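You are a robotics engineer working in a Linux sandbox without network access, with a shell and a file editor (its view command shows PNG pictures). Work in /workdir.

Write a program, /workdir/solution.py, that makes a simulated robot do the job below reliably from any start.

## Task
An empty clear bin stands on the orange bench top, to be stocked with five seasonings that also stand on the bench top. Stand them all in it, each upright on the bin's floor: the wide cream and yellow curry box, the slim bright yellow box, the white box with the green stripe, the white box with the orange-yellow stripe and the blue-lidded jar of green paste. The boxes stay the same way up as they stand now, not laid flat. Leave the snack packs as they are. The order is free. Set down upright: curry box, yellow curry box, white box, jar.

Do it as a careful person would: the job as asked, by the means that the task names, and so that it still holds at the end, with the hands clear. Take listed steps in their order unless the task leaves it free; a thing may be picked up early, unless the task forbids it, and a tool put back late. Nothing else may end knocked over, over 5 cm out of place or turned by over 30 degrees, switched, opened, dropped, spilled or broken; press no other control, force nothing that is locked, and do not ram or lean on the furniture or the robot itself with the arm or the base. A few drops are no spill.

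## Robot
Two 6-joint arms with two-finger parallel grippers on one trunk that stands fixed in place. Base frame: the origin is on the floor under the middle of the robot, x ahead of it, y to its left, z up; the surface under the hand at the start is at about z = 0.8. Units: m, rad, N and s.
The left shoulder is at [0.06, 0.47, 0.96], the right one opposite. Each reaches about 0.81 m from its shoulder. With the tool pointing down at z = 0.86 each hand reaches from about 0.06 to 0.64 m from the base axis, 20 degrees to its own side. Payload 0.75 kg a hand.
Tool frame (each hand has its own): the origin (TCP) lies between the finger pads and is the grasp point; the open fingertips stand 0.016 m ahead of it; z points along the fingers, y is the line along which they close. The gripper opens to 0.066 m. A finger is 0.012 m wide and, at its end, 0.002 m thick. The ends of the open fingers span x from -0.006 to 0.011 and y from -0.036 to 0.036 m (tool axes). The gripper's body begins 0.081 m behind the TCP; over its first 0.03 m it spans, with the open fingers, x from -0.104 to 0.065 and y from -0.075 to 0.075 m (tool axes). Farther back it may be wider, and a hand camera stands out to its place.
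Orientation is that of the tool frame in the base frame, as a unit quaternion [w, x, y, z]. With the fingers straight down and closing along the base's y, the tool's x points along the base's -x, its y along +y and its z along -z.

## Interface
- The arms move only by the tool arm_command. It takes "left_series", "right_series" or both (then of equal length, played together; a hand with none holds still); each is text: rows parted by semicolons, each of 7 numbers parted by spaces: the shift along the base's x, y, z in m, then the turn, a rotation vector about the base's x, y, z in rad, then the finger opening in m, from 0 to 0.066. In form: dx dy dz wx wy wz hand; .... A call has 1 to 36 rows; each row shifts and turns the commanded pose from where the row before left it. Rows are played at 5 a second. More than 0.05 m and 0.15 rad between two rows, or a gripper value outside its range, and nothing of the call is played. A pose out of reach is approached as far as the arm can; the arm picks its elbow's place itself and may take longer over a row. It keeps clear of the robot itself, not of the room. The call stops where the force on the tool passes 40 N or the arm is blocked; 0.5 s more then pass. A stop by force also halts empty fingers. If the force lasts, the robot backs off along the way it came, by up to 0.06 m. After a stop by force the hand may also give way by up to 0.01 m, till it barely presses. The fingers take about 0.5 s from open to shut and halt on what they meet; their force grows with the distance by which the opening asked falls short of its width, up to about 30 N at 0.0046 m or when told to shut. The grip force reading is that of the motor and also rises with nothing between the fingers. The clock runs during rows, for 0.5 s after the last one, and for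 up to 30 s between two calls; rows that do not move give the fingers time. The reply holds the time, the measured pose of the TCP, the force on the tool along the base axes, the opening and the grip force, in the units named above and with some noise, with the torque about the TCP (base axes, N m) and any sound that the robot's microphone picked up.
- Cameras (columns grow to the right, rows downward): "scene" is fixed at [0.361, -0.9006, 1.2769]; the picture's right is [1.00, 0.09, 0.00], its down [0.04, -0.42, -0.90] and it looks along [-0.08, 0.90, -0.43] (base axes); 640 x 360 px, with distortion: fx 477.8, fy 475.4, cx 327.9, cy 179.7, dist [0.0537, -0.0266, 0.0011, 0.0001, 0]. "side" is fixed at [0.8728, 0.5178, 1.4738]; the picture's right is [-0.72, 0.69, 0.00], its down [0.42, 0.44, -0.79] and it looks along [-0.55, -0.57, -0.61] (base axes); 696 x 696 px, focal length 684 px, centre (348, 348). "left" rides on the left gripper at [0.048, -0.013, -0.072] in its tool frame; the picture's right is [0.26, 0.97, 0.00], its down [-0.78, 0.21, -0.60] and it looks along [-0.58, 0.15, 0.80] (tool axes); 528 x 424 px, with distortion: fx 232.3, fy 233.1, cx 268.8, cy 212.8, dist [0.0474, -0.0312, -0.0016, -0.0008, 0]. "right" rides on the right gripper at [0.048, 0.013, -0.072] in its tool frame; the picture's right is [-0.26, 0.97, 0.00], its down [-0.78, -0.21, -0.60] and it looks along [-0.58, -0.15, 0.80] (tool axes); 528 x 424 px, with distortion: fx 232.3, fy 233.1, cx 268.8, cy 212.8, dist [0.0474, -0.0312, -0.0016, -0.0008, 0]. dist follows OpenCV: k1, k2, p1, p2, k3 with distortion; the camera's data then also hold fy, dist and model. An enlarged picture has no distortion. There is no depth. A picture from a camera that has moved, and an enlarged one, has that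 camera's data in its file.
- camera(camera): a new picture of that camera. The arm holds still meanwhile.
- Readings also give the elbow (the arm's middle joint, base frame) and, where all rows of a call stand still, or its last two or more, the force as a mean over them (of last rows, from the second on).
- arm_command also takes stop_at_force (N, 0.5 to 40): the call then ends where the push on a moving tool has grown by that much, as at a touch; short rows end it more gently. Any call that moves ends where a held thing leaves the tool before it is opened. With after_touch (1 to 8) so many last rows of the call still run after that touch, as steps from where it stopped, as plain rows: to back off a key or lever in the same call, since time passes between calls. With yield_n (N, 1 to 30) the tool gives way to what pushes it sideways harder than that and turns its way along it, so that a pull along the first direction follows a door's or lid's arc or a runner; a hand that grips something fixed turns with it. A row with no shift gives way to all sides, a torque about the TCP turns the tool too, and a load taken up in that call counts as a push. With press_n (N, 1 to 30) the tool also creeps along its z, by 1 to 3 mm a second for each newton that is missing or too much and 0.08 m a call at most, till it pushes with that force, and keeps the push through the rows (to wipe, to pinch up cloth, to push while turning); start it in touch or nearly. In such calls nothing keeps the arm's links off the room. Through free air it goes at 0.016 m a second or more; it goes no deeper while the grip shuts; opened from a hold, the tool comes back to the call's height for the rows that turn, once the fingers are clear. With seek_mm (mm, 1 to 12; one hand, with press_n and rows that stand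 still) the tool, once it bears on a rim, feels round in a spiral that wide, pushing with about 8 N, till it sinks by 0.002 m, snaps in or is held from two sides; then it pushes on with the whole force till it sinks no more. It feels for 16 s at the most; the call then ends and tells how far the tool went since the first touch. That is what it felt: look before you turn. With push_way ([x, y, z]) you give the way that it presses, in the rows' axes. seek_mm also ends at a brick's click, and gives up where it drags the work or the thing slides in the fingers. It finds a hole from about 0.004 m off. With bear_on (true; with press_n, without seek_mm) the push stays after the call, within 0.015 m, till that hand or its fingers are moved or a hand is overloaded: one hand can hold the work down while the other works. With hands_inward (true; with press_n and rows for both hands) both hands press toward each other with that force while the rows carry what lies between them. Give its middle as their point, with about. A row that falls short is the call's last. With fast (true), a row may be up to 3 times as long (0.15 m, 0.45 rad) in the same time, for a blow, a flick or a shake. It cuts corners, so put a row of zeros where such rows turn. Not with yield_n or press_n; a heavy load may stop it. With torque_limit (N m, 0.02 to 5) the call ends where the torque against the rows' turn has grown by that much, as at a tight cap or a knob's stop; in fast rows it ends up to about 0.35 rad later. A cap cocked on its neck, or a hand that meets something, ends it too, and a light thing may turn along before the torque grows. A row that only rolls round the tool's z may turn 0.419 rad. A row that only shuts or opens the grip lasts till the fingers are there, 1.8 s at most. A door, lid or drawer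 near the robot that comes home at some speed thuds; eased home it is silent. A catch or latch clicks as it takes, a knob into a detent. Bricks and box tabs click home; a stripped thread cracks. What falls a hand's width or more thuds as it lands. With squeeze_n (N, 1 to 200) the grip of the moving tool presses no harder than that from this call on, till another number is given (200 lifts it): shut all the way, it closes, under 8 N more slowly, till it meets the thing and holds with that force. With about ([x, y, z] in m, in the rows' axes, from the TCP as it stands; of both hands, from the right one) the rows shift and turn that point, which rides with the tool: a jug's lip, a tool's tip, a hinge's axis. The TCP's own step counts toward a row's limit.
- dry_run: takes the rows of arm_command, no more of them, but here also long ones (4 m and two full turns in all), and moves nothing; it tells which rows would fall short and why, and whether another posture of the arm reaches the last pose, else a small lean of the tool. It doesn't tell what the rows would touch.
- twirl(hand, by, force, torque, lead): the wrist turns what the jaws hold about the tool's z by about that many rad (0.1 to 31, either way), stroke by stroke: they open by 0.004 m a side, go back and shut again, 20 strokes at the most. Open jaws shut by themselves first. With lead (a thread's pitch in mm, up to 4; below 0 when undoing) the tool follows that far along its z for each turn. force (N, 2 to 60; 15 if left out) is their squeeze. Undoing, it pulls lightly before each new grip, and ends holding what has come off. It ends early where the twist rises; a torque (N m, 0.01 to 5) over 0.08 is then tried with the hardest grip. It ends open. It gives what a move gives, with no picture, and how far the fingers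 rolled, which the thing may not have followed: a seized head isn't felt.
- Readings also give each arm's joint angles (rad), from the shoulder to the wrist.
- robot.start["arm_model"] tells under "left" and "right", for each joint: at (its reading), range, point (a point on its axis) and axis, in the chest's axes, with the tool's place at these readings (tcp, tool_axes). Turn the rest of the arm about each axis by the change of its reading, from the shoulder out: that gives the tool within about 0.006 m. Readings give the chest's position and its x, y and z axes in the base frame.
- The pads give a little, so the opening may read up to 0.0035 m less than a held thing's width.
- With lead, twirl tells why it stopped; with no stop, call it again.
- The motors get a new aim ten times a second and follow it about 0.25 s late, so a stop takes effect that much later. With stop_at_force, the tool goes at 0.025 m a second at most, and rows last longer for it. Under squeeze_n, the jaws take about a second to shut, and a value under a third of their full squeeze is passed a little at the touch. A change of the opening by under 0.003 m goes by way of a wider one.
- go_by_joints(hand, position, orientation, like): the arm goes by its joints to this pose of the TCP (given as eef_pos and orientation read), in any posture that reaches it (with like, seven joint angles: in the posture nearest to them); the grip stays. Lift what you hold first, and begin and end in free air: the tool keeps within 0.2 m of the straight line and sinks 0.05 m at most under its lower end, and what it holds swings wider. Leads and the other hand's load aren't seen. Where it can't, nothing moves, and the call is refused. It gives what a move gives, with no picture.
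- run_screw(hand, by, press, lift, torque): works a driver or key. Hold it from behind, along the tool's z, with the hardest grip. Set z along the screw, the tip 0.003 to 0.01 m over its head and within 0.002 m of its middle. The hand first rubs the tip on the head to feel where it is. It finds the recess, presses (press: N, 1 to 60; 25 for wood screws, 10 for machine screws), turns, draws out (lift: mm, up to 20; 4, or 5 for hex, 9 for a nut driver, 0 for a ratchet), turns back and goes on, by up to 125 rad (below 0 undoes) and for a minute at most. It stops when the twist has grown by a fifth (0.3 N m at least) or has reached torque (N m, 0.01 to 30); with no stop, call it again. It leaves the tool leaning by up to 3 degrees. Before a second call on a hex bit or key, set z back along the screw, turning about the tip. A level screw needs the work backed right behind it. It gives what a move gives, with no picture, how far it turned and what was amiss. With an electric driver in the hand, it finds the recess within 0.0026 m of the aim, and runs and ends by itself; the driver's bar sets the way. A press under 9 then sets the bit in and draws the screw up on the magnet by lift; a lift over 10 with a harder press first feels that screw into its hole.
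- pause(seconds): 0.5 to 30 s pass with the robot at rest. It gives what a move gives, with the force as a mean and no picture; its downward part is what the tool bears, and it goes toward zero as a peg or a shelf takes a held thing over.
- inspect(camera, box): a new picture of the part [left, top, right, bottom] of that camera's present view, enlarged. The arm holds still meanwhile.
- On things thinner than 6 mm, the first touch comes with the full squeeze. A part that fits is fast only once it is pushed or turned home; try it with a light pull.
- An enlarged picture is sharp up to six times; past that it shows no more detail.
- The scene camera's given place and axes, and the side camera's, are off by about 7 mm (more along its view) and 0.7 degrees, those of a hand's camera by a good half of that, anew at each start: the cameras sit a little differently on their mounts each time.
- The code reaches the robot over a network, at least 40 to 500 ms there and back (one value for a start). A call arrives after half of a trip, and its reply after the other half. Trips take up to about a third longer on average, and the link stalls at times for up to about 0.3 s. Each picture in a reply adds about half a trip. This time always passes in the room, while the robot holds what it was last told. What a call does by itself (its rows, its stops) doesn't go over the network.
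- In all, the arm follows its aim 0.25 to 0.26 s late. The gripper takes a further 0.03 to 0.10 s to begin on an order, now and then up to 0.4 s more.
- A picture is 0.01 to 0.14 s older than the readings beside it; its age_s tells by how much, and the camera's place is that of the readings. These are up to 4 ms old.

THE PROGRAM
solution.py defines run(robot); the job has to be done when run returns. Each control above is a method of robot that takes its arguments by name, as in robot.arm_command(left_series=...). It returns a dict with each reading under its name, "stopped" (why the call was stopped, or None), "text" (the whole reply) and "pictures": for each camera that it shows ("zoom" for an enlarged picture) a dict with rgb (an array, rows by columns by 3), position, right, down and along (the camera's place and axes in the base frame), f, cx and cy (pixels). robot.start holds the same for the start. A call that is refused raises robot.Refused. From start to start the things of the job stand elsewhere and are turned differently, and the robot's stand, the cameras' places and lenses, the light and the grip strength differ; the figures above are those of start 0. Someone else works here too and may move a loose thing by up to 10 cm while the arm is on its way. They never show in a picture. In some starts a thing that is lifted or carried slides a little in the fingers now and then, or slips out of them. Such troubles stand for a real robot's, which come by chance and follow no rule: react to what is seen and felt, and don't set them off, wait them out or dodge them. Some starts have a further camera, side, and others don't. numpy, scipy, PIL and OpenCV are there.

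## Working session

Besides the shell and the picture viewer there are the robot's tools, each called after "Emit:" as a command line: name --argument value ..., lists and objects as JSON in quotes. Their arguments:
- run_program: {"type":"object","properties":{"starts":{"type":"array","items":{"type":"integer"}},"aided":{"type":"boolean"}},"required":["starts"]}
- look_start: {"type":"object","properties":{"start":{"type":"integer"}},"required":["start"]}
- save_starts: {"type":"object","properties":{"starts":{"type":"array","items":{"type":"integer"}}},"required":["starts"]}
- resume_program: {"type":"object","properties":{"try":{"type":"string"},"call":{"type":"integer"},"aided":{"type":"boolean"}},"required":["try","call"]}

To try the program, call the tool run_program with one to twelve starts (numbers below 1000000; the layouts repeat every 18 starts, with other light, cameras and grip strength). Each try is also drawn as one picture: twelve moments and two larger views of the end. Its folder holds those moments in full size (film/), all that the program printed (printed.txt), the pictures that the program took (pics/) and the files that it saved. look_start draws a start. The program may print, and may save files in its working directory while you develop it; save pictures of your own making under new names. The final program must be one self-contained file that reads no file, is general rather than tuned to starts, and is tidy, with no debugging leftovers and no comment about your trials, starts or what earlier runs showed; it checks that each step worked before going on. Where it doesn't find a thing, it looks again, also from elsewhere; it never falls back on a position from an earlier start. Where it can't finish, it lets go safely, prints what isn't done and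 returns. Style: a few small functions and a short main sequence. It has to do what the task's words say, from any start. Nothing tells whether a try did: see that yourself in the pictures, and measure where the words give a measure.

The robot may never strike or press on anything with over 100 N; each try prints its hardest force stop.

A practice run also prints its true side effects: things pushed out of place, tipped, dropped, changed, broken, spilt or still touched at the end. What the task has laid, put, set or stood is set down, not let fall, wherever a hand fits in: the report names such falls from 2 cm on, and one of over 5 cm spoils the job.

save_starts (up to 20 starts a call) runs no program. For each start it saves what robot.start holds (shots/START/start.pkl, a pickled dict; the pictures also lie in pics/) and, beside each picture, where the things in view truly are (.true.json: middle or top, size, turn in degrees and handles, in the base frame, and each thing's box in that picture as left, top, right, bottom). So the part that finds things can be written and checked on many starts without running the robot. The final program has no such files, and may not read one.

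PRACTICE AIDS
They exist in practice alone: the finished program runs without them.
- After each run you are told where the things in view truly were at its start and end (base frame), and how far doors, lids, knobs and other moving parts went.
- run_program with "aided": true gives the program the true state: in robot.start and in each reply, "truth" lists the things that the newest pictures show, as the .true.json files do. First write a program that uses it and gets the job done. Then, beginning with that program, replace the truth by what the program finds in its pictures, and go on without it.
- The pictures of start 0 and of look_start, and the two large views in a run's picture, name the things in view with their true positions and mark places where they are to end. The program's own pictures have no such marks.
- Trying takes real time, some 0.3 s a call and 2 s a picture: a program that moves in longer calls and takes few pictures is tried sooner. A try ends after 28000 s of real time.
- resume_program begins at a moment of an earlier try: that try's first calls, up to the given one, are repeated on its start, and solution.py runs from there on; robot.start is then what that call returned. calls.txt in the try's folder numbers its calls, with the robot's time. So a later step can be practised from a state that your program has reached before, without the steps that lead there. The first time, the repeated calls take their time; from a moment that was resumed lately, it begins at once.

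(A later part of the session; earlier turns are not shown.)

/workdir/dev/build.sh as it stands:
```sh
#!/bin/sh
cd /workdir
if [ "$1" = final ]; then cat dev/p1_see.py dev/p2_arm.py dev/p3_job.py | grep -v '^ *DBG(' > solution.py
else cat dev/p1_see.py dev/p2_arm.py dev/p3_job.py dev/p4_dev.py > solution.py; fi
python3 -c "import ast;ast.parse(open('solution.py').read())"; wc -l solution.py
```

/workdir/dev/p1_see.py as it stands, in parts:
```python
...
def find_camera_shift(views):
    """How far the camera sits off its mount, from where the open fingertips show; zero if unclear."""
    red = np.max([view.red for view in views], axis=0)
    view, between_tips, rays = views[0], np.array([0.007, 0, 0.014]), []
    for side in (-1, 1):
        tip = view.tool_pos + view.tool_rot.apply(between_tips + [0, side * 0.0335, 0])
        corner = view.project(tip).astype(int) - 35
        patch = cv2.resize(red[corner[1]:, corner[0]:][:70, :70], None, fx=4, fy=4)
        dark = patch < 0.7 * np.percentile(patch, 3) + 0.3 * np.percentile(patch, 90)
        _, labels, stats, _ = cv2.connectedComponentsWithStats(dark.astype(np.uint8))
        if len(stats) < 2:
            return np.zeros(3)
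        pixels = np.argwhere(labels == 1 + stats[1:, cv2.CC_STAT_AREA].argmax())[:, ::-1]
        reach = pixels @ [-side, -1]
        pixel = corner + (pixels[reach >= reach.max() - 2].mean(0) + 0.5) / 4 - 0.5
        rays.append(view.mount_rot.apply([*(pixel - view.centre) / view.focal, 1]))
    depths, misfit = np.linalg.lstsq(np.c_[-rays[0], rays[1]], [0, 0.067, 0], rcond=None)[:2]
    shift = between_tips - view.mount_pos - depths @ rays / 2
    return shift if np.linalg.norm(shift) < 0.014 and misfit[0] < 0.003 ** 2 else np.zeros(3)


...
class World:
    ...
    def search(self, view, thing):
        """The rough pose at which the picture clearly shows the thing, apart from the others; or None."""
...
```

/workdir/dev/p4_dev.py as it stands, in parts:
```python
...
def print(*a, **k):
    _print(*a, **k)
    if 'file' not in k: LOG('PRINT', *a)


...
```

View /workdir/dev/m.png

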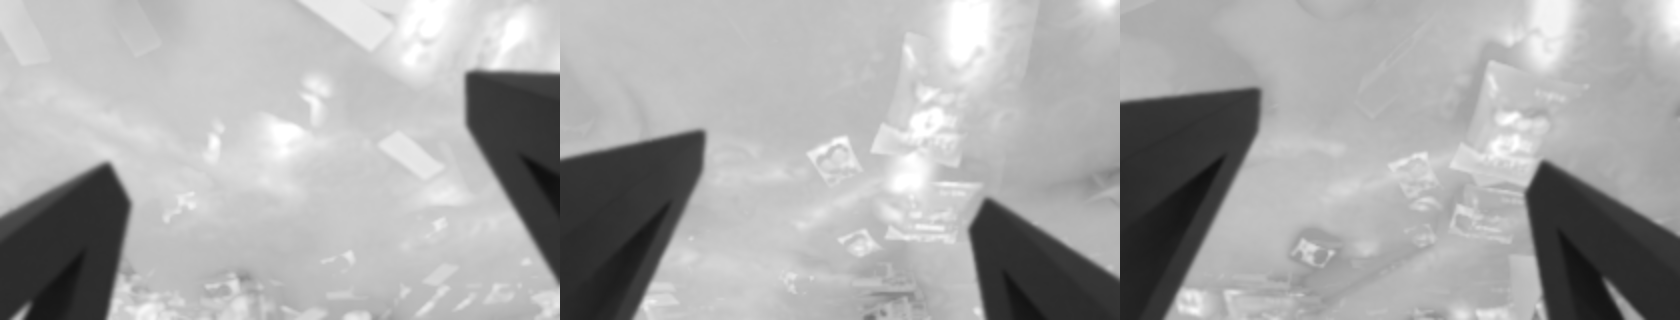

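```bash
cd /workdir; sed -i 's/np.linalg.norm(shift) < 0.014 and/np.linalg.norm(shift) < 0.022 and/' dev/p1_see.py; dev/build.sh; sed -n '/^== take/,/see #72/p' runs/011_start31/log.txt | grep -v "move res" | cut -c1-170 | head -90
```

```text
1116 solution.py
== take 
  #24 t55.6 l n6 d[32, -38, -41] -> [257.6, 304.4, 1114.5] gap50.9 F[-1, -2, 8]  
  #25 t57.7 l n7 d[32, -37, -42] -> [288.1, 268.2, 1068.1] gap50.9 F[-7, 5, -2]  
  #26 t59.6 l n6 d[34, -39, -37] -> [320.1, 229.5, 1028.7] gap50.9 F[-13, 9, -6]  
  #27 t61.5 l n6 d[34, -37, -39] -> [357.5, 192.7, 990.5] gap50.9 F[-15, 11, -6]  
  #28 t62.4 l n1 d[-2, 0, -12] -> [356.0, 190.7, 980.0] gap50.9 F[6, -4, 6]  
see #29 l: cu(1,0,-1,0)
  #30 t63.7 l n1 d[-3, -1, -27] -> [354.5, 189.1, 957.6] gap50.9 F[2, -1, 7]  
  #31 t64.8 l n2 d[-4, -1, -31] -> [350.6, 187.7, 926.4] gap50.9 F[4, -1, 8]  
  #32 t65.7 l n1 d[-3, -2, -27] -> [346.8, 186.1, 899.1] gap50.9 F[3, -2, 6]  
see #33 l: cu(1,0,0,1)
  #34 t67.2 l n2 d[-3, -1, -19] -> [342.8, 184.6, 879.5] gap50.9 F[3, -1, 7]  
  #35 t68.3 l n2 d[-2, -1, -18] -> [341.1, 183.2, 862.0] gap50.9 F[3, -2, 7]  
  #36 t69.4 l n2 d[-4, -1, -20] -> [336.7, 181.4, 841.2] gap50.9 F[4, -1, 6]  
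  #37 t70.9 l n3 d[0, 0, 0] -> [336.2, 181.3, 840.6] gap25.7 F[1, 1, 6]  
      in hand cu(-2,2,-2,2)
plan cu l l10 d28 b10 t0 c0.01 @397,18 h358|fi r l0 d36 b0 t0 c0.15 @382,-65 h88|se r l0 d36 b0 t0 c0.08 @283,-27 h358|sl l l30 d38 b0 t0 c0.09 @295,-87 h268|ja l l0 d7 b
== set_down 
  #38 t79.4 l n2 d[0, 0, 42] -> [329.5, 186.7, 862.9] gap25.6 F[-1, 1, -12]  
      in hand cu(-2,2,-2,2 T3)
  #39 t80.7 l n3 d[6, -6, 62] -> [338.4, 179.4, 924.3] gap25.6 F[-2, 1, -11]  
      in hand cu(-1,2,-3,2)
  #40 t81.7 l n2 d[-3, 2, 44] -> [338.1, 178.6, 968.3] gap25.6 F[-2, -1, -11]  
      in hand cu(-1,2,-2,2)
  #41 t82.8 l n2 d[-3, 3, 42] -> [336.3, 180.0, 1011.2] gap25.6 F[-1, 0, -11]  
      in hand cu(-2,1,-2,2)
  #42 t84.7 l n6 d[15, -40, 0] -> [349.7, 142.6, 1026.4] gap25.6 F[-13, 14, -6]  
      in hand cu(-6,5,-1,2 T3)
  #43 t86.6 l n6 d[17, -43, -15] -> [368.5, 100.9, 1010.0] gap25.6 F[-12, 16, -7]  
      in hand cu(-12,5,-1,2 T2)
  #44 t88.5 l n6 d[13, -42, 1] -> [381.7, 56.8, 1009.3] gap25.6 F[-14, 20, -10]  
      in hand cu(-18,2,-1,1 T2)
  #45 t90.4 l n6 d[13, -35, 1] -> [394.5, 22.1, 1009.7] gap25.6 F[-16, 26, -11]  
      in hand cu(-21,-4,-1,2 T3)
  #46 t93.9 l n14 d[1, -2, 0] -> [394.5, 18.2, 965.4] gap25.6 F[7, -11, 6]  
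      in hand cu(-21,-3,-1,2 T2)
  #47 t97.3 l n14 d[2, 1, 0] -> [396.4, 19.1, 928.6] gap25.6 F[4, -5, 6]  
      in hand cu(-22,-3,0,2 T2)
  #48 t100.8 l n14 d[1, 0, 0] -> [398.1, 19.8, 884.8] gap25.6 F[4, -5, 6]  
      in hand cu(-21,-3,0,1 T2)
  #49 t104.3 l n14 d[-1, -1, 0] -> [397.3, 17.7, 845.5] gap25.6 F[4, -6, 8]  
      in hand cu(-21,-4,-1,1)
  #50 t107.8 l n14 d[0, 1, 0] -> [397.1, 18.2, 844.5] gap25.6 F[-5, 6, 9]  
      in hand cu(-21,-3,-1,1)
== let_go cu(-21,-3,-1,1) res [-0.1 -0.8 -1. ]
  #51 t109.0 l n3 d[0, 0, 10] -> [395.9, 20.8, 839.7] gap50.9 F[2, -4, 1]  
  #52 t110.2 l n2 d[0, 0, 22] -> [391.9, 25.9, 844.7] gap50.9 F[-6, 6, -8]  
  #53 t111.4 l n3 d[4, -5, 40] -> [396.8, 20.5, 878.3] gap50.9 F[-2, 1, -9]  
  #54 t112.5 l n2 d[-13, 0, 50] -> [387.7, 18.2, 927.1] gap50.9 F[-1, 2, -9]  
  #55 t113.6 l n2 d[-17, 1, 50] -> [372.2, 16.3, 978.7] gap50.9 F[-1, 2, -10]  
see #56 l: cu(-20,-4,0,0)
== confirm bi
  #57 t115.0 l n1 d[0, 0, 10] -> [372.4, 16.0, 989.7] gap50.9 F[0, 3, -10]  
  #58 t116.5 l n4 d[-36, 101, 47] -> [337.9, 111.9, 1052.2] gap50.9 F[12, -18, 7]  
  #59 t118.2 l n4 d[-38, 105, 32] -> [301.6, 216.0, 1092.2] gap50.9 F[10, -12, 4]  
  #60 t119.7 l n4 d[-39, 101, 40] -> [262.4, 318.3, 1135.7] gap50.9 F[10, -9, 8]  
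  #61 t121.2 l n4 d[-37, 99, 44] -> [225.7, 419.6, 1179.1] gap50.9 F[1, -1, -8]  
  #62 t122.9 r n5 d[24, 144, -10] -> [232.1, -288.8, 1177.8] gap65.8 F[-5, -8, -10]  
  #63 t124.8 r n6 d[30, 148, -8] -> [262.4, -141.4, 1170.9] gap65.8 F[-6, -12, -12]  
see #64 r: cu(-18,-1,1,0) se(3,-2,0,0) sl(3,1,0,2) ja(0,2,0) bi(2,-3,0,0)
plan fi r l0 d36 b0 t0 c0.15 @396,-65 h89|se r l0 d36 b0 t0 c0.06 @296,-28 h359|sl l l30 d38 b0 t0 c0.09 @308,-88 h269|ja l l0 d7 b0 t0 c0.00 @272,44 h224
== take 
  #65 t133.1 r n5 d[2, -103, -88] -> [264.8, -237.7, 1078.6] gap54.0 F[8, 10, 6]  
  #66 t134.8 r n5 d[2, -108, -84] -> [266.7, -345.9, 997.1] gap54.0 F[11, 7, 3]  
  #67 t135.7 r n1 d[1, 3, -13] -> [268.4, -346.4, 988.9] gap54.0 F[6, 2, 6]  
see #68 r: cu(-7,2,1,0) fi(-1,-1,1,0) se(1,2,0,0) sl(1,5,0,2) ja(-2,6,0)
  #69 t137.1 r n1 d[-1, 0, -27] -> [267.8, -345.5, 964.3] gap54.0 F[0, -1, 7]  
  #70 t138.1 r n1 d[0, 0, -30] -> [267.3, -346.8, 932.8] gap54.0 F[0, 2, 6]  
  #71 t138.9 r n1 d[0, 2, -26] -> [267.8, -346.0, 909.3] gap54.0 F[2, -2, 7]  
see #72 r: cu(-6,2,1,0) fi(-1,-2,1,0) se(1,2,0,0)
== take 
  #101 t195.9 r n5 d[92, -41, -93] -> [350.2, -180.2, 1094.0] gap53.6 F[0, 1, 8]  
  #102 t197.6 r n5 d[95, -41, -97] -> [443.1, -224.7, 991.4] gap53.6 F[-15, -9, -4]  
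  #103 t198.5 r n1 d[2, 4, 7] -> [447.1, -222.4, 995.4] gap53.6 F[-12, -9, -4]  
  #104 t199.4 r n1 d[-2, 2, -7] -> [447.7, -219.3, 990.4] gap53.6 F[6, 3, 5]  
see #105 r: se(-2,1,0,-1) sl(0,5,0,2)
  #106 t200.9 r n1 d[-1, -1, -27] -> [447.1, -219.5, 968.1] gap53.6 F[4, 0, 6]  
  #107 t202.0 r n2 d[-1, -1, -33] -> [444.6, -220.4, 937.0] gap53.6 F[4, 1, 6]  
  #108 t202.8 r n1 d[0, 0, -29] -> [445.1, -219.9, 908.3] gap53.6 F[2, 2, 6]  
see #109 r: se(-3,1,0,0)
  #110 t204.6 r n2 d[0, 0, -22] -> [445.0, -220.2, 885.6] gap53.6 F[2, 1, 6]  
  #111 t205.8 r n2 d[0, 0, -21] -> [444.5, -220.8, 864.0] gap53.6 F[2, 2, 6]  
  #112 t206.8 r n2 d[0, 0, -22] -> [444.3, -220.8, 842.5] gap53.6 F[1, 1, 6]  
  #113 t208.3 r n3 d[0, 0, 0] -> [443.5, -221.0, 840.7] gap28.8 F[4, 3, 8]  
      in hand se(-1,-1,-1,1)
plan se r l0 d36 b0 t0 c0.00 @292,-24 h358|sl l l30 d38 b0 t0 c0.09 @304,-84 h268|ja l l0 d7 b0 t0 c0.00 @294,47 h223
== set_down 
  #114 t211.8 r n2 d[0, 0, 42] -> [438.2, -225.0, 858.8] gap28.8 F[0, 0, -10]  
      in hand se(0,-1,-2,1 T3)
  #115 t213.1 r n3 d[5, 4, 67] -> [447.4, -218.8, 925.9] gap28.8 F[2, 0, -10]  
```

```bash
cd /workdir; cat > dev/letgo.py <<'E'
"""Error of the held thing at let-go, relative to the bin's last estimate, with the turn during the carry."""
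import sys,re,numpy as np
A=[]
for d in sys.argv[1:]:
    b=np.zeros(2);out=[]
    for l in open(f'{d}/log.txt'):
        if l.startswith('see') and (m:=re.search(r'bi\((-?\d+),(-?\d+)',l)): b=np.array(m.groups(),float)
        if m:=re.match(r'== let_go (..)\((-?\d+),(-?\d+)',l):
            e=np.array(m.groups()[1:],float)-b;A.append((m[1],np.linalg.norm(e)));out.append('%s%d,%d'%(m[1],*e))
    print(d[5:],*out)
for k in('cu','fi','se','sl','ja'):
    a=np.array([e for n,e in A if n==k]);print(k,len(a),np.percentile(a,[50,75,90,100]).round(1))
E
python3 dev/letgo.py runs/01[01]_*; ls runs | cut -c1-3 | uniq -c; grep -c "^held" runs/00[5-9]*/log.txt | head -40 | tr '\n' ' '
```

```text
010_start12 cu-1,-1 fi-1,1 se5,-2 sl-1,-4 ja0,-1
010_start14 cu0,0 fi2,-1 se-2,1 sl1,-2 ja2,-2
010_start16 cu1,-1 fi1,0 se1,-2 sl-1,0 ja1,0
010_start18 cu-1,-1 fi4,-3 se0,0 sl1,1 ja3,-7
010_start19 cu0,-1 fi1,1 se2,-3 sl-2,0 ja0,-1
010_start20 cu-11,0 fi1,2 se1,-1 sl-3,-4 ja-2,-3
010_start22 cu-2,1 fi0,0 se1,-2 sl-1,-3 ja1,-2
010_start23 cu0,-1 fi3,-2 se-2,0 sl0,-2 ja3,-3
010_start3 cu4,2 fi-1,1 se-1,-1 sl2,-2 ja3,-1
010_start6 cu3,2 fi0,-2 se2,-2 sl2,0 ja3,-1
010_start8 cu1,2 fi1,-3 se2,-2 sl2,-1 ja2,-4
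010_start9 cu8,-3 fi-2,2 se4,-2 sl1,-2 ja3,-1
011_start24 cu2,1 fi0,-1 se0,-2 sl3,3 ja5,-1
011_start25 cu2,0 fi-1,3 se0,0 sl1,-1 ja2,0
011_start26 cu1,-2 fi5,-3 se0,-1 sl-1,5 ja1,-3
011_start27 cu-3,-2 fi-2,3 se-1,0 sl0,3 ja1,-4
011_start28 cu-1,0 fi0,0 se-1,1 sl0,-1 ja0,-6
011_start29 cu-2,-1 fi0,-1 se2,0 sl-2,-1 ja1,-2
011_start30 cu-6,-2 fi1,1 se6,-3 sl-2,-1 ja-3,-1
011_start31 cu-22,-1 fi3,0 se-2,0 sl-1,-5 ja-6,-1
011_start32 cu-2,1 fi3,2 se2,2 sl-1,1 ja1,-1
011_start33 cu-4,-1 fi2,-2 se1,-1 sl-1,0 ja1,-2
011_start34 cu1,-1 fi1,-1 se4,-2 sl-1,1 ja3,-4
011_start35 cu1,-6 fi0,2 se1,0 sl1,-2 ja-1,-1
cu 24 [ 2.2  4.2  7.9 22. ]
fi 24 [2.1 3.2 3.6 5.8]
se 24 [2.  2.8 4.5 6.7]
sl 24 [2.2 3.  4.8 5.1]
ja 24 [3.2 4.3 5.7 7.6]
      1 003
      4 004
      1 005
      6 006
      6 007
     12 008
      1 009
     12 010
     12 011
     12 012
runs/005_start0/log.txt:25 runs/006_start1/log.txt:0 runs/006_start2/log.txt:0 runs/006_start3/log.txt:0 runs/006_start4/log.txt:0 runs/006_start5/log.txt:0 runs/006_start6/log.txt:0 runs/007_start1/log.txt:25 runs/007_start2/log.txt:25 runs/007_start3/log.txt:22 runs/007_start4/log.txt:28 runs/007_start5/log.txt:25 runs/007_start6/log.txt:29 runs/008_start11/log.txt:0 runs/008_start12/log.txt:1 runs/008_start13/log.txt:0 runs/008_start14/log.txt:0 runs/008_start15/log.txt:0 runs/008_start16/log.txt:0 runs/008_start17/log.txt:0 runs/008_start21/log.txt:0 runs/008_start23/log.txt:0 runs/008_start7/log.txt:0 runs/008_start8/log.txt:0 runs/008_start9/log.txt:18 
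```

Emit:
run_program --starts '[48,49,50,51,52,53,54,55,56,57,58,59]' --aided true

```text
start 48: the program ran to its end; ended at 320 s after 196 calls; force stops 0; side effects: none; picture: runs/013_start48/film.png
truly, at the start (base frame, m): curry box middle [0.403, 0.268, 0.836], turned 174.0 degrees; empty bin top [0.435, -0.031, 0.804], turned 1.0 degrees; wasabi box middle [0.539, 0.198, 0.857], turned 47.0 degrees; five-spice box middle [0.369, -0.357, 0.835], turned -115.0 degrees; ginger powder box middle [0.56, -0.321, 0.835], turned -100.0 degrees; chive paste jar middle [0.353, 0.396, 0.861], turned -70.0 degrees; empty bin middle [0.435, -0.031, 0.85], turned 1.0 degrees; left bench drawer middle [0.47, 0.33, 0.645], slid to 0.0 (shut 0.0, open 0.38); right bench drawer middle [0.469, -0.35, 0.645], slid to 0.0 (shut 0.0, open 0.38)
truly, at the end (base frame, m): curry box middle [0.4, 0.016, 0.84], turned -180.0 degrees; empty bin top [0.435, -0.031, 0.804], turned 1.0 degrees; wasabi box middle [0.399, 0.069, 0.861], turned 1.0 degrees; five-spice box middle [0.4, -0.081, 0.839], turned -89.0 degrees; ginger powder box middle [0.483, -0.078, 0.839], turned -179.0 degrees; chive paste jar middle [0.496, 0.052, 0.865], turned -98.0 degrees
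truly, parts that move: left bench drawer slides from 0 (shut) to 380 (open) mm: 0 at the start, 0 to 0 on the way, 0 at the end; right bench drawer slides from 0 (shut) to 380 (open) mm: 0 at the start, 0 to 0 on the way, 0 at the end
All five stand in the bin.

start 49: the program ran to its end; ended at 395 s after 231 calls; force stops 0; side effects: none; picture: runs/013_start49/film.png
truly, at the start (base frame, m): curry box middle [0.318, 0.178, 0.836], turned 27.0 degrees; empty bin top [0.345, -0.014, 0.804], turned 89.0 degrees; wasabi box middle [0.565, 0.216, 0.857], turned 6.0 degrees; five-spice box middle [0.273, -0.342, 0.835], turned 58.0 degrees; ginger powder box middle [0.45, -0.218, 0.835], turned 52.0 degrees; chive paste jar middle [0.491, 0.36, 0.861], turned 37.0 degrees; empty bin middle [0.345, -0.014, 0.85], turned 89.0 degrees
truly, at the end (base frame, m): curry box middle [0.394, 0.019, 0.84], turned 178.0 degrees; empty bin top [0.345, -0.014, 0.804], turned 89.0 degrees; wasabi box middle [0.307, -0.103, 0.861], turned -91.0 degrees; five-spice box middle [0.397, -0.06, 0.839], turned 89.0 degrees; ginger powder box middle [0.281, -0.022, 0.839], turned -1.0 degrees; chive paste jar middle [0.271, 0.048, 0.865], turned -98.0 degrees
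truly, parts that move: left bench drawer slides from 0 (shut) to 380 (open) mm: 0 at the start, 0 to 0 on the way, 0 at the end; right bench drawer slides from 0 (shut) to 380 (open) mm: 0 at the start, 0 to 0 on the way, 0 at the end; scan key slides from 0 (shut) to 2 (open) mm: -0 at the start, -0 to -0 on the way, -0 at the end
All five stand in the bin.

start 50: the program ran to its end; ended at 950 s after 699 calls; force stops 0; side effects: chive tipped; chive was dropped, not set down; chive paste jar was let fall 16 cm into its place; picture: runs/013_start50/film.png
truly, at the start (base frame, m): curry box middle [0.281, 0.194, 0.836], turned 171.0 degrees; empty bin top [0.44, 0.002, 0.804], turned -90.0 degrees; wasabi box middle [0.482, 0.179, 0.857], turned -115.0 degrees; five-spice box middle [0.392, -0.206, 0.835], turned -65.0 degrees; ginger powder box middle [0.563, -0.187, 0.835], turned -58.0 degrees; chive paste jar middle [0.351, 0.457, 0.861], turned 84.0 degrees; empty bin middle [0.44, 0.002, 0.85], turned -90.0 degrees
truly, at the end (base frame, m): curry box middle [0.281, 0.194, 0.836], turned 171.0 degrees; empty bin top [0.44, 0.002, 0.804], turned -90.0 degrees; wasabi box middle [0.482, 0.179, 0.857], turned -115.0 degrees; five-spice box middle [0.461, 0.003, 0.839], turned -89.0 degrees; ginger powder box middle [0.376, -0.031, 0.839], turned -180.0 degrees; chive paste jar middle [0.384, 0.52, 0.831], turned 153.0 degrees
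truly, parts that move: left bench drawer slides from 0 (shut) to 380 (open) mm: 0 at the start, 0 to 0 on the way, 0 at the end; scan key slides from 0 (shut) to 2 (open) mm: -0 at the start, -0 to -0 on the way, -0 at the end; right bench drawer slides from 0 (shut) to 380 (open) mm: 0 at the start, 0 to 0 on the way, 0 at the end
Step given up: the curry box is not where it was
Step given up: the curry box is not where it was
Step given up: the curry box is not where it was
Step given up: the curry box is not where it was
Step given up: the curry box is not where it was
Step given up: the slim yellow box is not where it was
Step given up: the slim yellow box is not where it was
Step given up: the slim yellow box is not where it was
Step given up: the slim yellow box is not where it was
Step given up: the slim yellow box is not where it was
Step given up: the jar is not where it was
Step given up: the jar slipped out
Not set down in the bin: curry box, slim yellow box, jar

start 51: the program ran to its end; ended at 346 s after 214 calls; force stops 0; side effects: none; picture: runs/013_start51/film.png
truly, at the start (base frame, m): curry box middle [0.266, 0.302, 0.836], turned -89.0 degrees; empty bin top [0.403, -0.055, 0.804], turned 9.0 degrees; wasabi box middle [0.419, 0.246, 0.857], turned 93.0 degrees; five-spice box middle [0.321, -0.289, 0.835], turned 156.0 degrees; ginger powder box middle [0.346, -0.409, 0.835], turned -163.0 degrees; chive paste jar middle [0.427, 0.407, 0.861], turned 130.0 degrees; empty bin middle [0.403, -0.055, 0.85], turned 9.0 degrees; cocoa biscuit pack middle [0.704, 0.14, 0.81], turned -124.0 degrees; cocoa biscuit pack middle [0.699, -0.122, 0.81], turned 34.0 degrees
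truly, at the end (base frame, m): curry box middle [0.36, -0.025, 0.84], turned -81.0 degrees; empty bin top [0.403, -0.055, 0.804], turned 9.0 degrees; wasabi box middle [0.426, 0.036, 0.861], turned 8.0 degrees; five-spice box middle [0.447, -0.111, 0.839], turned 99.0 degrees; ginger powder box middle [0.442, -0.015, 0.839], turned -171.0 degrees; chive paste jar middle [0.37, -0.136, 0.865], turned 155.0 degrees
truly, parts that move: left bench drawer slides from 0 (shut) to 380 (open) mm: 0 at the start, 0 to 0 on the way, 0 at the end; right bench drawer slides from 0 (shut) to 380 (open) mm: 0 at the start, 0 to 0 on the way, 0 at the end; scan key slides from 0 (shut) to 2 (open) mm: -0 at the start, -0 to -0 on the way, -0 at the end
All five stand in the bin.

start 52: the program ran to its end; ended at 350 s after 200 calls; force stops 0; side effects: none; picture: runs/013_start52/film.png
truly, at the start (base frame, m): curry box middle [0.315, 0.296, 0.836], turned 18.0 degrees; empty bin top [0.496, -0.079, 0.804], turned 68.0 degrees; wasabi box middle [0.539, 0.274, 0.857], turned -106.0 degrees; five-spice box middle [0.358, -0.298, 0.835], turned -177.0 degrees; ginger powder box middle [0.624, -0.306, 0.835], turned -21.0 degrees; chive paste jar middle [0.602, 0.373, 0.861], turned 50.0 degrees; empty bin middle [0.496, -0.079, 0.85], turned 68.0 degrees
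truly, at the end (base frame, m): curry box middle [0.46, -0.01, 0.84], turned -23.0 degrees; empty bin top [0.496, -0.079, 0.804], turned 68.0 degrees; wasabi box middle [0.404, -0.041, 0.861], turned -22.0 degrees; five-spice box middle [0.471, -0.11, 0.839], turned -112.0 degrees; ginger powder box middle [0.541, -0.137, 0.839], turned 68.0 degrees; chive paste jar middle [0.402, -0.105, 0.865], turned -49.0 degrees
truly, parts that move: left bench drawer slides from 0 (shut) to 380 (open) mm: 0 at the start, 0 to 0 on the way, 0 at the end; right bench drawer slides from 0 (shut) to 380 (open) mm: 0 at the start, 0 to 0 on the way, 0 at the end; scan key slides from 0 (shut) to 2 (open) mm: -0 at the start, -0 to -0 on the way, -0 at the end
All five stand in the bin.

start 53: the program ran to its end; ended at 378 s after 213 calls; force stops 0; side effects: none; picture: runs/013_start53/film.png
truly, at the start (base frame, m): curry box middle [0.293, 0.272, 0.836], turned 25.0 degrees; empty bin top [0.362, -0.071, 0.804], turned -99.0 degrees; wasabi box middle [0.462, 0.188, 0.857], turned 174.0 degrees; five-spice box middle [0.275, -0.307, 0.835], turned -34.0 degrees; ginger powder box middle [0.367, -0.319, 0.835], turned -80.0 degrees; chive paste jar middle [0.38, 0.177, 0.861], turned 128.0 degrees; empty bin middle [0.362, -0.071, 0.85], turned -99.0 degrees; cocoa biscuit pack middle [0.704, 0.09, 0.81], turned -124.0 degrees
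truly, at the end (base frame, m): curry box middle [0.322, -0.1, 0.84], turned -98.0 degrees; empty bin top [0.362, -0.071, 0.804], turned -99.0 degrees; wasabi box middle [0.347, 0.003, 0.861], turned 81.0 degrees; five-spice box middle [0.419, -0.031, 0.839], turned 82.0 degrees; ginger powder box middle [0.405, -0.115, 0.839], turned 171.0 degrees; chive paste jar middle [0.287, 0.002, 0.865], turned 147.0 degrees
truly, parts that move: left bench drawer slides from 0 (shut) to 380 (open) mm: 0 at the start, 0 to 0 on the way, 0 at the end; right bench drawer slides from 0 (shut) to 380 (open) mm: 0 at the start, 0 to 0 on the way, 0 at the end
Step given up: the first white box is not where it was
All five stand in the bin.

start 54: the program ran to its end; ended at 370 s after 232 calls; force stops 0; side effects: none; picture: runs/013_start54/film.png
truly, at the start (base frame, m): curry box middle [0.409, 0.122, 0.836], turned 121.0 degrees; empty bin top [0.367, -0.094, 0.804], turned 92.0 degrees; wasabi box middle [0.447, 0.24, 0.857], turned -39.0 degrees; five-spice box middle [0.305, -0.383, 0.835], turned -89.0 degrees; ginger powder box middle [0.541, -0.369, 0.835], turned 74.0 degrees; chive paste jar middle [0.488, 0.35, 0.861], turned -174.0 degrees; empty bin middle [0.367, -0.094, 0.85], turned 92.0 degrees; cocoa biscuit pack middle [0.699, -0.172, 0.81], turned 34.0 degrees; left bench drawer middle [0.42, 0.23, 0.645], slid to 0.0 (shut 0.0, open 0.38); cocoa biscuit pack middle [0.704, 0.09, 0.81], turned -124.0 degrees; right bench drawer middle [0.419, -0.45, 0.645], slid to 0.0 (shut 0.0, open 0.38)
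truly, at the end (base frame, m): curry box middle [0.305, -0.064, 0.84], turned 92.0 degrees; empty bin top [0.367, -0.094, 0.804], turned 92.0 degrees; wasabi box middle [0.321, -0.171, 0.861], turned -178.0 degrees; five-spice box middle [0.426, -0.125, 0.839], turned -178.0 degrees; ginger powder box middle [0.427, -0.044, 0.839], turned 92.0 degrees; chive paste jar middle [0.365, -0.033, 0.865], turned -158.0 degrees
truly, parts that move: left bench drawer slides from 0 (shut) to 380 (open) mm: 0 at the start, 0 to 0 on the way, 0 at the end; right bench drawer slides from 0 (shut) to 380 (open) mm: 0 at the start, 0 to 0 on the way, 0 at the end
All five stand in the bin.

start 55: the program ran to its end; ended at 355 s after 220 calls; force stops 0; side effects: none; picture: runs/013_start55/film.png
truly, at the start (base frame, m): curry box middle [0.417, 0.144, 0.836], turned -15.0 degrees; empty bin top [0.359, -0.038, 0.804], turned 91.0 degrees; wasabi box middle [0.533, 0.28, 0.857], turned 149.0 degrees; five-spice box middle [0.349, -0.414, 0.835], turned -164.0 degrees; ginger powder box middle [0.379, -0.322, 0.835], turned 138.0 degrees; chive paste jar middle [0.436, 0.293, 0.861], turned -160.0 degrees; empty bin middle [0.359, -0.038, 0.85], turned 91.0 degrees; cocoa biscuit pack middle [0.699, -0.122, 0.81], turned 34.0 degrees
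truly, at the end (base frame, m): curry box middle [0.408, -0.003, 0.84], turned 1.0 degrees; empty bin top [0.359, -0.038, 0.804], turned 91.0 degrees; wasabi box middle [0.31, -0.113, 0.861], turned -179.0 degrees; five-spice box middle [0.408, -0.083, 0.839], turned -89.0 degrees; ginger powder box middle [0.295, -0.049, 0.839], turned -178.0 degrees; chive paste jar middle [0.282, 0.023, 0.865], turned -173.0 degrees
truly, parts that move: left bench drawer slides from 0 (shut) to 380 (open) mm: 0 at the start, 0 to 0 on the way, 0 at the end; right bench drawer slides from 0 (shut) to 380 (open) mm: 0 at the start, 0 to 0 on the way, 0 at the end; scan key slides from 0 (shut) to 2 (open) mm: -0 at the start, -0 to -0 on the way, -0 at the end
All five stand in the bin.

start 56: the program ran to its end; ended at 330 s after 205 calls; force stops 0; side effects: none; picture: runs/013_start56/film.png
truly, at the start (base frame, m): curry box middle [0.332, 0.323, 0.836], turned -83.0 degrees; empty bin top [0.356, -0.04, 0.804], turned -2.0 degrees; wasabi box middle [0.543, 0.152, 0.857], turned 61.0 degrees; five-spice box middle [0.363, -0.295, 0.835], turned 93.0 degrees; ginger powder box middle [0.492, -0.27, 0.835], turned -26.0 degrees; chive paste jar middle [0.459, 0.325, 0.861], turned -69.0 degrees; empty bin middle [0.356, -0.04, 0.85], turned -2.0 degrees; cocoa biscuit pack middle [0.704, 0.14, 0.81], turned -124.0 degrees; butter biscuit pack middle [0.65, 0.44, 0.81], turned -65.0 degrees; tomato rusk bag middle [0.57, 0.54, 0.823], turned -102.0 degrees
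truly, at the end (base frame, m): curry box middle [0.392, -0.005, 0.84], turned -2.0 degrees; empty bin top [0.356, -0.04, 0.804], turned -2.0 degrees; wasabi box middle [0.383, 0.048, 0.861], turned -2.0 degrees; five-spice box middle [0.305, -0.088, 0.839], turned -2.0 degrees; ginger powder box middle [0.389, -0.104, 0.839], turned 88.0 degrees; chive paste jar middle [0.299, 0.05, 0.865], turned 2.0 degrees
truly, parts that move: left bench drawer slides from 0 (shut) to 380 (open) mm: 0 at the start, 0 to 0 on the way, 0 at the end
All five stand in the bin.

start 57: the program ran to its end; ended at 339 s after 207 calls; force stops 0; side effects: none; picture: runs/013_start57/film.png
truly, at the start (base frame, m): curry box middle [0.316, 0.071, 0.836], turned -3.0 degrees; empty bin top [0.359, -0.183, 0.804], turned -6.0 degrees; wasabi box middle [0.578, 0.126, 0.857], turned -100.0 degrees; five-spice box middle [0.318, -0.429, 0.835], turned -118.0 degrees; ginger powder box middle [0.553, -0.325, 0.835], turned 66.0 degrees; chive paste jar middle [0.383, 0.218, 0.861], turned -38.0 degrees; empty bin middle [0.359, -0.183, 0.85], turned -6.0 degrees; cocoa biscuit pack middle [0.704, 0.09, 0.81], turned -124.0 degrees; cocoa biscuit pack middle [0.699, -0.172, 0.81], turned 34.0 degrees
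truly, at the end (base frame, m): curry box middle [0.386, -0.147, 0.84], turned -6.0 degrees; empty bin top [0.359, -0.183, 0.804], turned -6.0 degrees; wasabi box middle [0.379, -0.104, 0.861], turned 174.0 degrees; five-spice box middle [0.389, -0.237, 0.839], turned -96.0 degrees; ginger powder box middle [0.304, -0.225, 0.839], turned -6.0 degrees; chive paste jar middle [0.305, -0.086, 0.865], turned -89.0 degrees; empty bin middle [0.359, -0.183, 0.85], turned -6.0 degrees
truly, parts that move: left bench drawer slides from 0 (shut) to 380 (open) mm: 0 at the start, 0 to 0 on the way, 0 at the end; right bench drawer slides from 0 (shut) to 380 (open) mm: 0 at the start, 0 to 0 on the way, 0 at the end; scan key slides from 0 (shut) to 2 (open) mm: -0 at the start, -0 to -0 on the way, -0 at the end
All five stand in the bin.

start 58: the program ran to its end; ended at 322 s after 200 calls; force stops 0; side effects: none; picture: runs/013_start58/film.png
truly, at the start (base frame, m): curry box middle [0.336, 0.168, 0.836], turned 137.0 degrees; empty bin top [0.394, -0.043, 0.804], turned 83.0 degrees; wasabi box middle [0.49, 0.172, 0.857], turned -30.0 degrees; five-spice box middle [0.253, -0.367, 0.835], turned 91.0 degrees; ginger powder box middle [0.419, -0.401, 0.835], turned 120.0 degrees; chive paste jar middle [0.374, 0.417, 0.861], turned -109.0 degrees; empty bin middle [0.394, -0.043, 0.85], turned 83.0 degrees; cocoa biscuit pack middle [0.704, 0.14, 0.81], turned -124.0 degrees
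truly, at the end (base frame, m): curry box middle [0.349, -0.002, 0.84], turned 173.0 degrees; empty bin top [0.394, -0.043, 0.804], turned 83.0 degrees; wasabi box middle [0.357, 0.047, 0.861], turned -7.0 degrees; five-spice box middle [0.338, -0.085, 0.839], turned 82.0 degrees; ginger powder box middle [0.452, -0.084, 0.839], turned 173.0 degrees; chive paste jar middle [0.463, 0.009, 0.865], turned 169.0 degrees
truly, parts that move: left bench drawer slides from 0 (shut) to 380 (open) mm: 0 at the start, 0 to 0 on the way, 0 at the end; right bench drawer slides from 0 (shut) to 380 (open) mm: 0 at the start, 0 to 0 on the way, 0 at the end; scan key slides from 0 (shut) to 2 (open) mm: -0 at the start, -0 to -0 on the way, -0 at the end
All five stand in the bin.

start 59: the program ran to its end; ended at 345 s after 220 calls; force stops 0; side effects: none; picture: runs/013_start59/film.png
truly, at the start (base frame, m): curry box middle [0.262, 0.154, 0.836], turned 134.0 degrees; empty bin top [0.423, -0.072, 0.804], turned 87.0 degrees; wasabi box middle [0.523, 0.126, 0.857], turned -51.0 degrees; five-spice box middle [0.34, -0.419, 0.835], turned -140.0 degrees; ginger powder box middle [0.569, -0.36, 0.835], turned -104.0 degrees; chive paste jar middle [0.534, 0.317, 0.861], turned -131.0 degrees; empty bin middle [0.423, -0.072, 0.85], turned 87.0 degrees
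truly, at the end (base frame, m): curry box middle [0.364, -0.034, 0.84], turned 87.0 degrees; empty bin top [0.423, -0.072, 0.804], turned 87.0 degrees; wasabi box middle [0.422, -0.026, 0.861], turned -4.0 degrees; five-spice box middle [0.444, -0.105, 0.839], turned 177.0 degrees; ginger powder box middle [0.476, -0.027, 0.839], turned -93.0 degrees; chive paste jar middle [0.343, -0.141, 0.865], turned 107.0 degrees
truly, parts that move: left bench drawer slides from 0 (shut) to 380 (open) mm: 0 at the start, 0 to 0 on the way, 0 at the end; scan key slides from 0 (shut) to 2 (open) mm: -0 at the start, -0 to -0 on the way, -0 at the end
All five stand in the bin.
```

```bash
cd /workdir; grep -v "^  #\|move res\|in hand" runs/013_start50/log.txt | cut -c1-150 | head -120; cat dev/pics.py
```

```text
shift [-0.7 -4.2 -2.7]
see #4 l: ja(7,5,0)
see #6 l: 
see #8 l: bi(7,8,0,2)
see #10 l: 
shift [-5.  -0.1 -0.6]
see #15 r: 
see #20 r: fi(-8,4,0,2)
see #22 r: fi(-3,3,0,1) bi(-5,4,0,1) cu(-5,5,0,1) se(-1,4,0,0)
see #24 r: fi(-2,3,0,1) sl(-7,0,1,-2)
plan cu l l30 d36 b10 t0 c0.45 @460,-30 h271|fi r l0 d36 b0 t0 c0.06 @373,-31 h361|se r l20 d28 b0 t0 c3.10 @371,52 h91|sl l l40 d38 b0 t0 c0.21 @521,
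== take 
see #31 l: 
PRINT Step given up: the curry box is not where it was
== confirm cu
see #38 l: se(-2,2,0,0) bi(-3,2,0,1)
see #40 l: sl(2,1,0,-1) bi(-2,1,0,0)
see #43 l: fi(0,-5,0,1)
see #51 r: cu(2,4,0,1) ja(1,5,0)
plan cu l l0 d36 b0 t0 c0.28 @387,38 h360|fi r l10 d20 b0 t0 c1.04 @462,-44 h90|se r l0 d36 b0 t0 c1.77 @375,-45 h90|sl l l30 d26 b0 t0 c0.33 @499,63 
== take 
see #60 l: bi(-2,0,0,0)
PRINT Step given up: the curry box is not where it was
== confirm cu
see #65 l: se(-1,0,0,0) bi(-3,0,0,1)
see #67 l: 
see #70 l: fi(-2,-4,0,0) bi(-2,0,0,1)
== confirm sl
see #73 l: bi(-2,0,0,1)
see #76 l: bi(-2,0,0,0)
see #79 l: se(-2,-1,0,-1) bi(-1,0,0,0)
== confirm ja
see #82 l: ja(1,2,0)
see #84 l: ja(2,2,0)
see #86 l: ja(1,1,0)
see #88 l: fi(-2,-2,0,0) se(-2,-2,0,0) bi(-2,-1,0,1)
see #90 l: ja(1,2,0)
see #94 r: fi(-2,0,1,0) se(-1,-1,0,0) bi(-1,-1,0,0)
see #96 r: fi(0,0,1,0) se(1,-1,0,0)
see #98 r: fi(1,0,1,0) se(2,0,0,0) ja(1,2,0) bi(2,0,0,0) sl(2,0,1,2)
see #100 r: fi(1,0,1,0) se(2,0,0,0) sl(2,1,0,1) ja(1,1,-1) bi(2,0,0,0) cu(1,2,0,1)
plan cu l l20 d20 b0 t0 c0.51 @467,37 h359|fi r l10 d20 b0 t0 c0.77 @454,-46 h89|se r l0 d36 b0 t0 c2.96 @366,-10 h359|sl l l30 d38 b0 t0 c0.23 @379,-
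== take 
see #107 l: bi(2,0,0,0)
PRINT Step given up: the curry box is not where it was
== confirm cu
see #113 l: se(3,0,0,0) bi(2,0,0,1)
see #115 l: sl(6,0,0,0)
see #118 l: fi(3,-5,0,0) bi(1,0,0,1)
== confirm ja
see #122 l: ja(1,2,0)
see #124 l: ja(2,2,0)
see #126 l: ja(1,2,0)
see #128 l: fi(2,-2,0,0) se(2,-1,0,0) bi(1,-1,0,1)
see #130 l: ja(2,3,0)
see #134 r: fi(2,-1,1,0) se(2,-2,0,-1) sl(4,0,1,0) bi(2,-1,0,0)
see #136 r: fi(2,-1,1,0) se(3,-2,0,-1)
see #138 r: fi(2,0,1,0) se(3,-1,0,0) sl(4,0,1,1) ja(2,2,-1) bi(3,-1,0,0)
see #140 r: fi(1,0,1,0) se(3,-1,0,0) sl(3,0,1,0) ja(2,1,-1) bi(3,-1,0,0) cu(2,2,0,1)
plan cu l l10 d28 b10 t0 c0.33 @405,37 h359|fi r l10 d20 b10 t0 c1.13 @467,-46 h89|se r l0 d36 b0 t0 c2.18 @379,-46 h89|sl l l10 d38 b0 t0 c0.76 @430,
== take 
see #147 l: bi(2,0,0,0)
PRINT Step given up: the curry box is not where it was
== confirm cu
see #152 l: se(3,-1,0,0) bi(2,0,0,0)
see #155 l: 
see #158 l: fi(3,-4,0,0) bi(2,0,0,1)
== confirm sl
see #161 l: bi(2,0,0,1)
see #163 l: bi(2,0,0,1)
see #167 l: se(2,0,0,-1) bi(2,0,-1,0)
== confirm ja
see #170 l: ja(1,1,0)
see #172 l: ja(2,1,0)
see #174 l: ja(1,1,0)
see #176 l: fi(3,-2,0,0) se(3,-1,0,0) bi(2,-1,0,1)
see #178 l: ja(2,1,0)
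see #182 r: fi(2,0,1,0) se(2,-1,0,-1) bi(2,-1,-1,0)
see #184 r: fi(2,0,1,0) se(3,-1,0,-1)
see #186 r: fi(2,0,1,0) se(3,-1,0,0) ja(2,1,-1) bi(3,-1,-1,0) sl(3,0,1,2)
see #188 r: fi(2,0,1,0) se(3,0,0,0) sl(3,0,1,1) ja(2,0,-1) bi(3,-1,-1,0) cu(2,2,0,1)
plan cu l l0 d36 b10 t0 c0.61 @392,37 h359|fi r l10 d20 b10 t0 c1.14 @467,-46 h89|se r l0 d36 b0 t0 c2.23 @379,-46 h89|sl l l30 d26 b0 t0 c0.39 @505,6
== take 
see #195 l: sl(3,-1,1,1) bi(2,0,-1,1)
PRINT Step given up: the curry box is not where it was
== confirm cu
see #200 l: se(3,0,0,0) bi(2,0,-1,1)
see #202 l: 
see #205 l: fi(4,-5,0,0)
== confirm sl
see #208 l: bi(2,0,-1,1)
see #210 l: bi(2,0,-1,1)
see #214 l: se(2,0,0,0) bi(2,0,-1,0)
== confirm ja
see #217 l: ja(1,3,0)
see #219 l: ja(2,2,0) bi(3,1,-1,1)
see #221 l: ja(2,2,0)
see #223 l: fi(2,-1,0,0) se(2,-1,0,0) bi(2,0,-1,1)
see #225 l: ja(2,2,0)
see #229 r: fi(2,0,1,0) se(2,-1,0,-1) bi(2,-1,-1,0)
see #231 r: fi(2,0,1,0) se(3,-1,0,0)
see #233 r: fi(2,0,1,0) se(3,-1,0,0) ja(2,2,-1) bi(3,-1,-1,0) sl(3,0,1,2)
see #235 r: fi(2,0,1,0) se(3,0,0,0) sl(3,0,0,1) ja(2,1,-1) bi(3,0,-1,0) cu(2,2,0,1)
plan fi r l30 d36 b0 t0 c0.17 @467,1 h89|se r l0 d36 b0 t0 c1.75 @380,-34 h359|sl l l40 d38 b0 t0 c0.27 @530,37 h359|ja l l10 d7 b0 t0 c0.01 @380,61 h
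== take 
see #240 r: cu(2,1,0,1) fi(1,0,1,0) se(3,0,0,0) ja(2,1,-1) bi(3,-1,-1,0)
see #243 r: cu(2,1,1,1) fi(2,-1,1,0) ja(2,1,-1)
plan fi r l30 d36 b0 t0 c0.03 @467,0 h90|se r l0 d36 b0 t0 c1.83 @380,-35 h360|sl l l40 d38 b0 t0 c0.28 @530,37 h360|ja l l10 d7 b0 t0 c0.01 @380,60 h
== set_down 
== let_go fi(8,0,-2,-1) res [ 1.1  1.5 -1. ]
see #265 r: fi(3,0,0,0) sl(4,0,0,1) ja(2,1,-1)
== confirm bi
see #273 l: fi(3,0,0,0) se(3,1,0,0) bi(1,0,-1,1)
plan se r l0 d36 b0 t0 c1.82 @378,-34 h360|sl l l40 d38 b0 t0 c0.25 @527,39 h360|ja l l10 d7 b0 t0 c0.01 @377,49 h270
== confirm bi
see #278 r: cu(2,1,1,0) fi(2,1,0,0) se(3,1,0,0) sl(3,1,0,0) bi(1,0,-1,0)
plan se r l0 d36 b0 t0 c1.85 @379,-33 h360|sl l l40 d38 b0 t0 c0.25 @528,38 h360|ja l l10 d7 b0 t0 c0.01 @391,62 h270
== take 
see #283 r: fi(1,1,0,0) se(1,0,0,0) sl(2,1,0,1) ja(3,2,-1) bi(2,-1,-1,0)
see #286 r: fi(1,1,0,-1) se(1,-1,1,-1) bi(2,-1,-1,0)
import sys,pickle;sys.path.insert(0,'dev')
from mont import *
d=sys.argv[1];st,C=pickle.load(open(f'runs/{d}/log.pkl','rb'))
ns=[int(a) for a in sys.argv[2:]]
montage([list(C[n-1][2]['pictures'].values())[0]['rgb'] for n in ns],'dev/m.png',4 if len(ns)>6 else 3,.75 if len(ns)>6 else 1,ns)
```

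View /workdir/runs/013_start50/film.png

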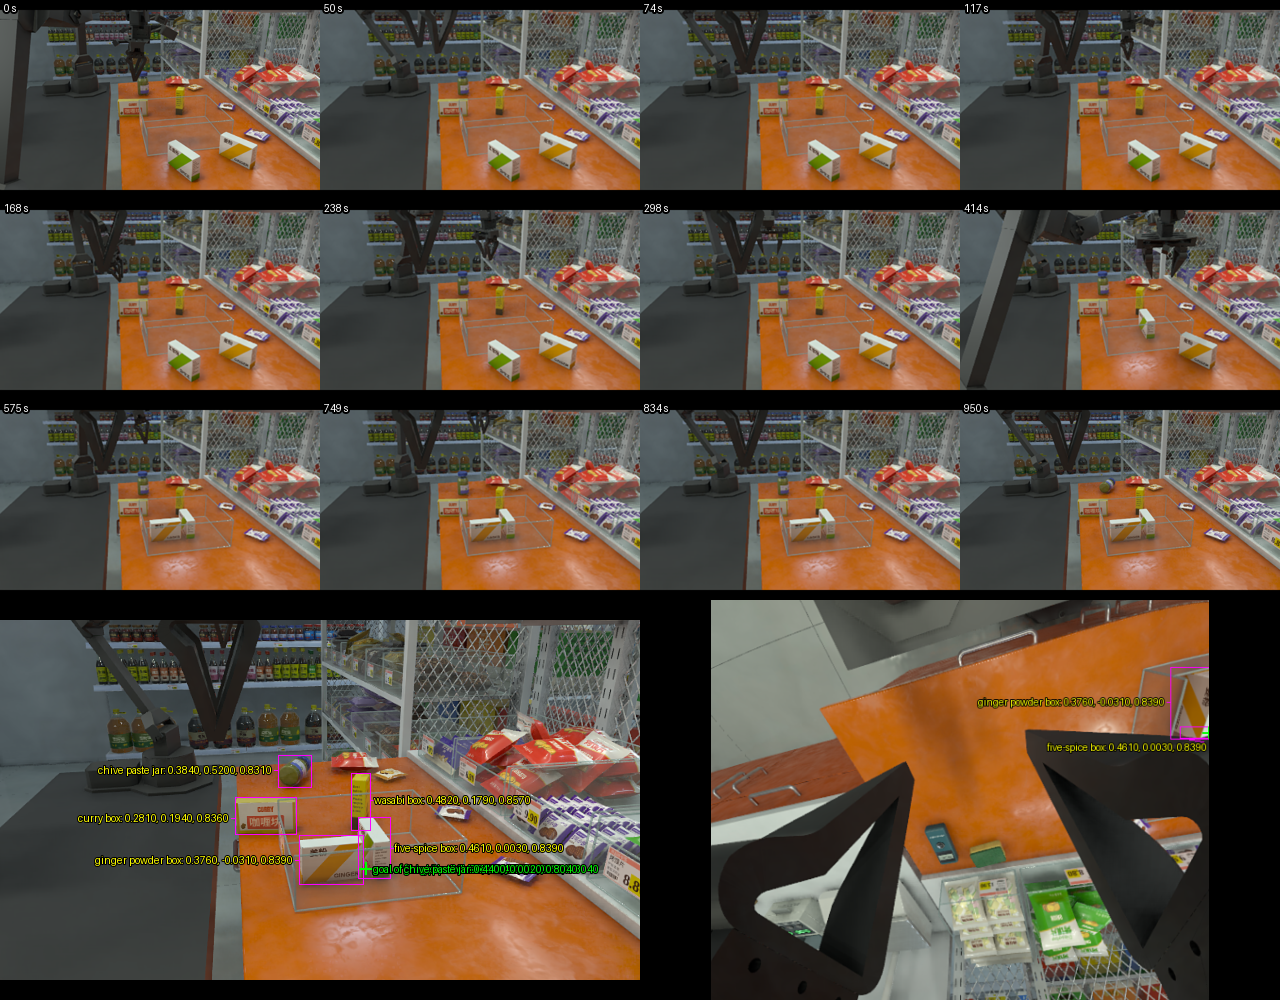

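```bash
cd /workdir; python3 dev/pics.py 013_start50 4 10 31 38 40 60 22 24 100; grep -n "slipped" -B42 runs/013_start50/log.txt | grep -v "move res" | cut -c1-160
```

```text
900-see #595 r: fi(0,-1,1,-1) se(0,-2,1,0)
901-  #596 t823.4 r n7 d[204, 27, -5] -> [464.4, -430.7, 1139.2] gap53.7 F[-19, -3, -14]  
903-see #597 r: 
904-  #598 t826.1 r n7 d[-19, 193, -12] -> [447.5, -240.9, 1125.4] gap53.7 F[-18, -10, -13]  
906-see #599 r: fi(0,-1,1,-1) bi(0,-2,0,0) sl(0,-2,1,1)
907-  #600 t828.6 r n6 d[-151, 11, 20] -> [303.7, -222.1, 1140.8] gap53.7 F[13, 12, 10]  
909-see #601 r: fi(0,-1,1,-1) se(0,-1,1,0) sl(1,-2,1,1) ja(1,0,-1) bi(0,-2,0,0) cu(0,1,0,1)
910-plan ja l l20 d7 b0 t0 c0.04 @390,48 h269
911-== take 
912-  #602 t831.5 r n7 d[-42, -97, 16] -> [259.6, -319.5, 1161.0] gap53.7 F[9, 8, 11]  
913-  #603 t833.5 r n7 d[-37, -98, 13] -> [222.3, -419.1, 1178.6] gap53.7 F[9, 4, 11]  
915-  #604 t834.9 l n4 d[48, 25, -81] -> [265.7, 456.5, 1107.0] gap66.1 F[9, -2, 8]  
916-  #605 t836.3 l n4 d[51, 22, -85] -> [313.2, 479.0, 1025.5] gap66.1 F[-1, -1, 6]  
918-see #606 l: ja(1,0,-1)
919-  #607 t837.4 l n1 d[9, -5, -25] -> [323.3, 474.9, 999.4] gap66.1 F[-1, 2, 6]  
920-  #608 t838.4 l n1 d[8, -6, -25] -> [331.7, 467.7, 973.7] gap66.1 F[-1, -1, 7]  
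921-  #609 t839.1 l n1 d[9, -4, -24] -> [339.8, 465.0, 949.6] gap66.1 F[-1, 0, 6]  
923-see #610 l: ja(2,-1,-1)
924-  #611 t840.5 l n2 d[7, -4, -19] -> [347.3, 460.7, 930.2] gap66.1 F[-1, 1, 7]  
925-  #612 t841.5 l n2 d[6, -4, -18] -> [352.7, 457.0, 913.4] gap66.1 F[0, 1, 7]  
927-  #613 t842.8 l n3 d[0, 0, 0] -> [352.9, 456.6, 912.6] gap47.7 F[1, 2, 11]  
928-      in hand ja(1,-1,0)
929-plan ja l l20 d7 b0 t0 c0.00 @390,47 h269
930-== set_down 
931-  #614 t844.4 l n2 d[0, 0, 40] -> [348.8, 455.6, 938.4] gap48.6 F[3, -1, -13]  
932-      in hand ja(4,2,22 T5)
933-  #615 t845.4 l n2 d[4, 1, 55] -> [353.4, 456.5, 989.1] gap48.6 F[4, 0, -14]  
934-      in hand ja(3,2,22 T4)
935-  #616 t846.3 l n2 d[-1, 0, 44] -> [355.3, 456.2, 1035.2] gap48.6 F[4, -2, -13]  
936-      in hand ja(4,1,23 T5)
937-  #617 t847.3 l n2 d[-3, 0, 38] -> [354.0, 456.8, 1072.0] gap47.6 F[3, -3, -10]  
938-      in hand ja(4,1,25 T4)
940-  #618 t848.1 l n5 d[12, -136, 0] -> [354.4, 457.4, 1077.2] gap0.2 F[4, -1, 6] stopped in row 1 (left hand): the held thing left the tool; the commanded pos
941-      in hand ja(-28,-63,194 T90)
942:PRINT Step given up: the jar slipped out
```

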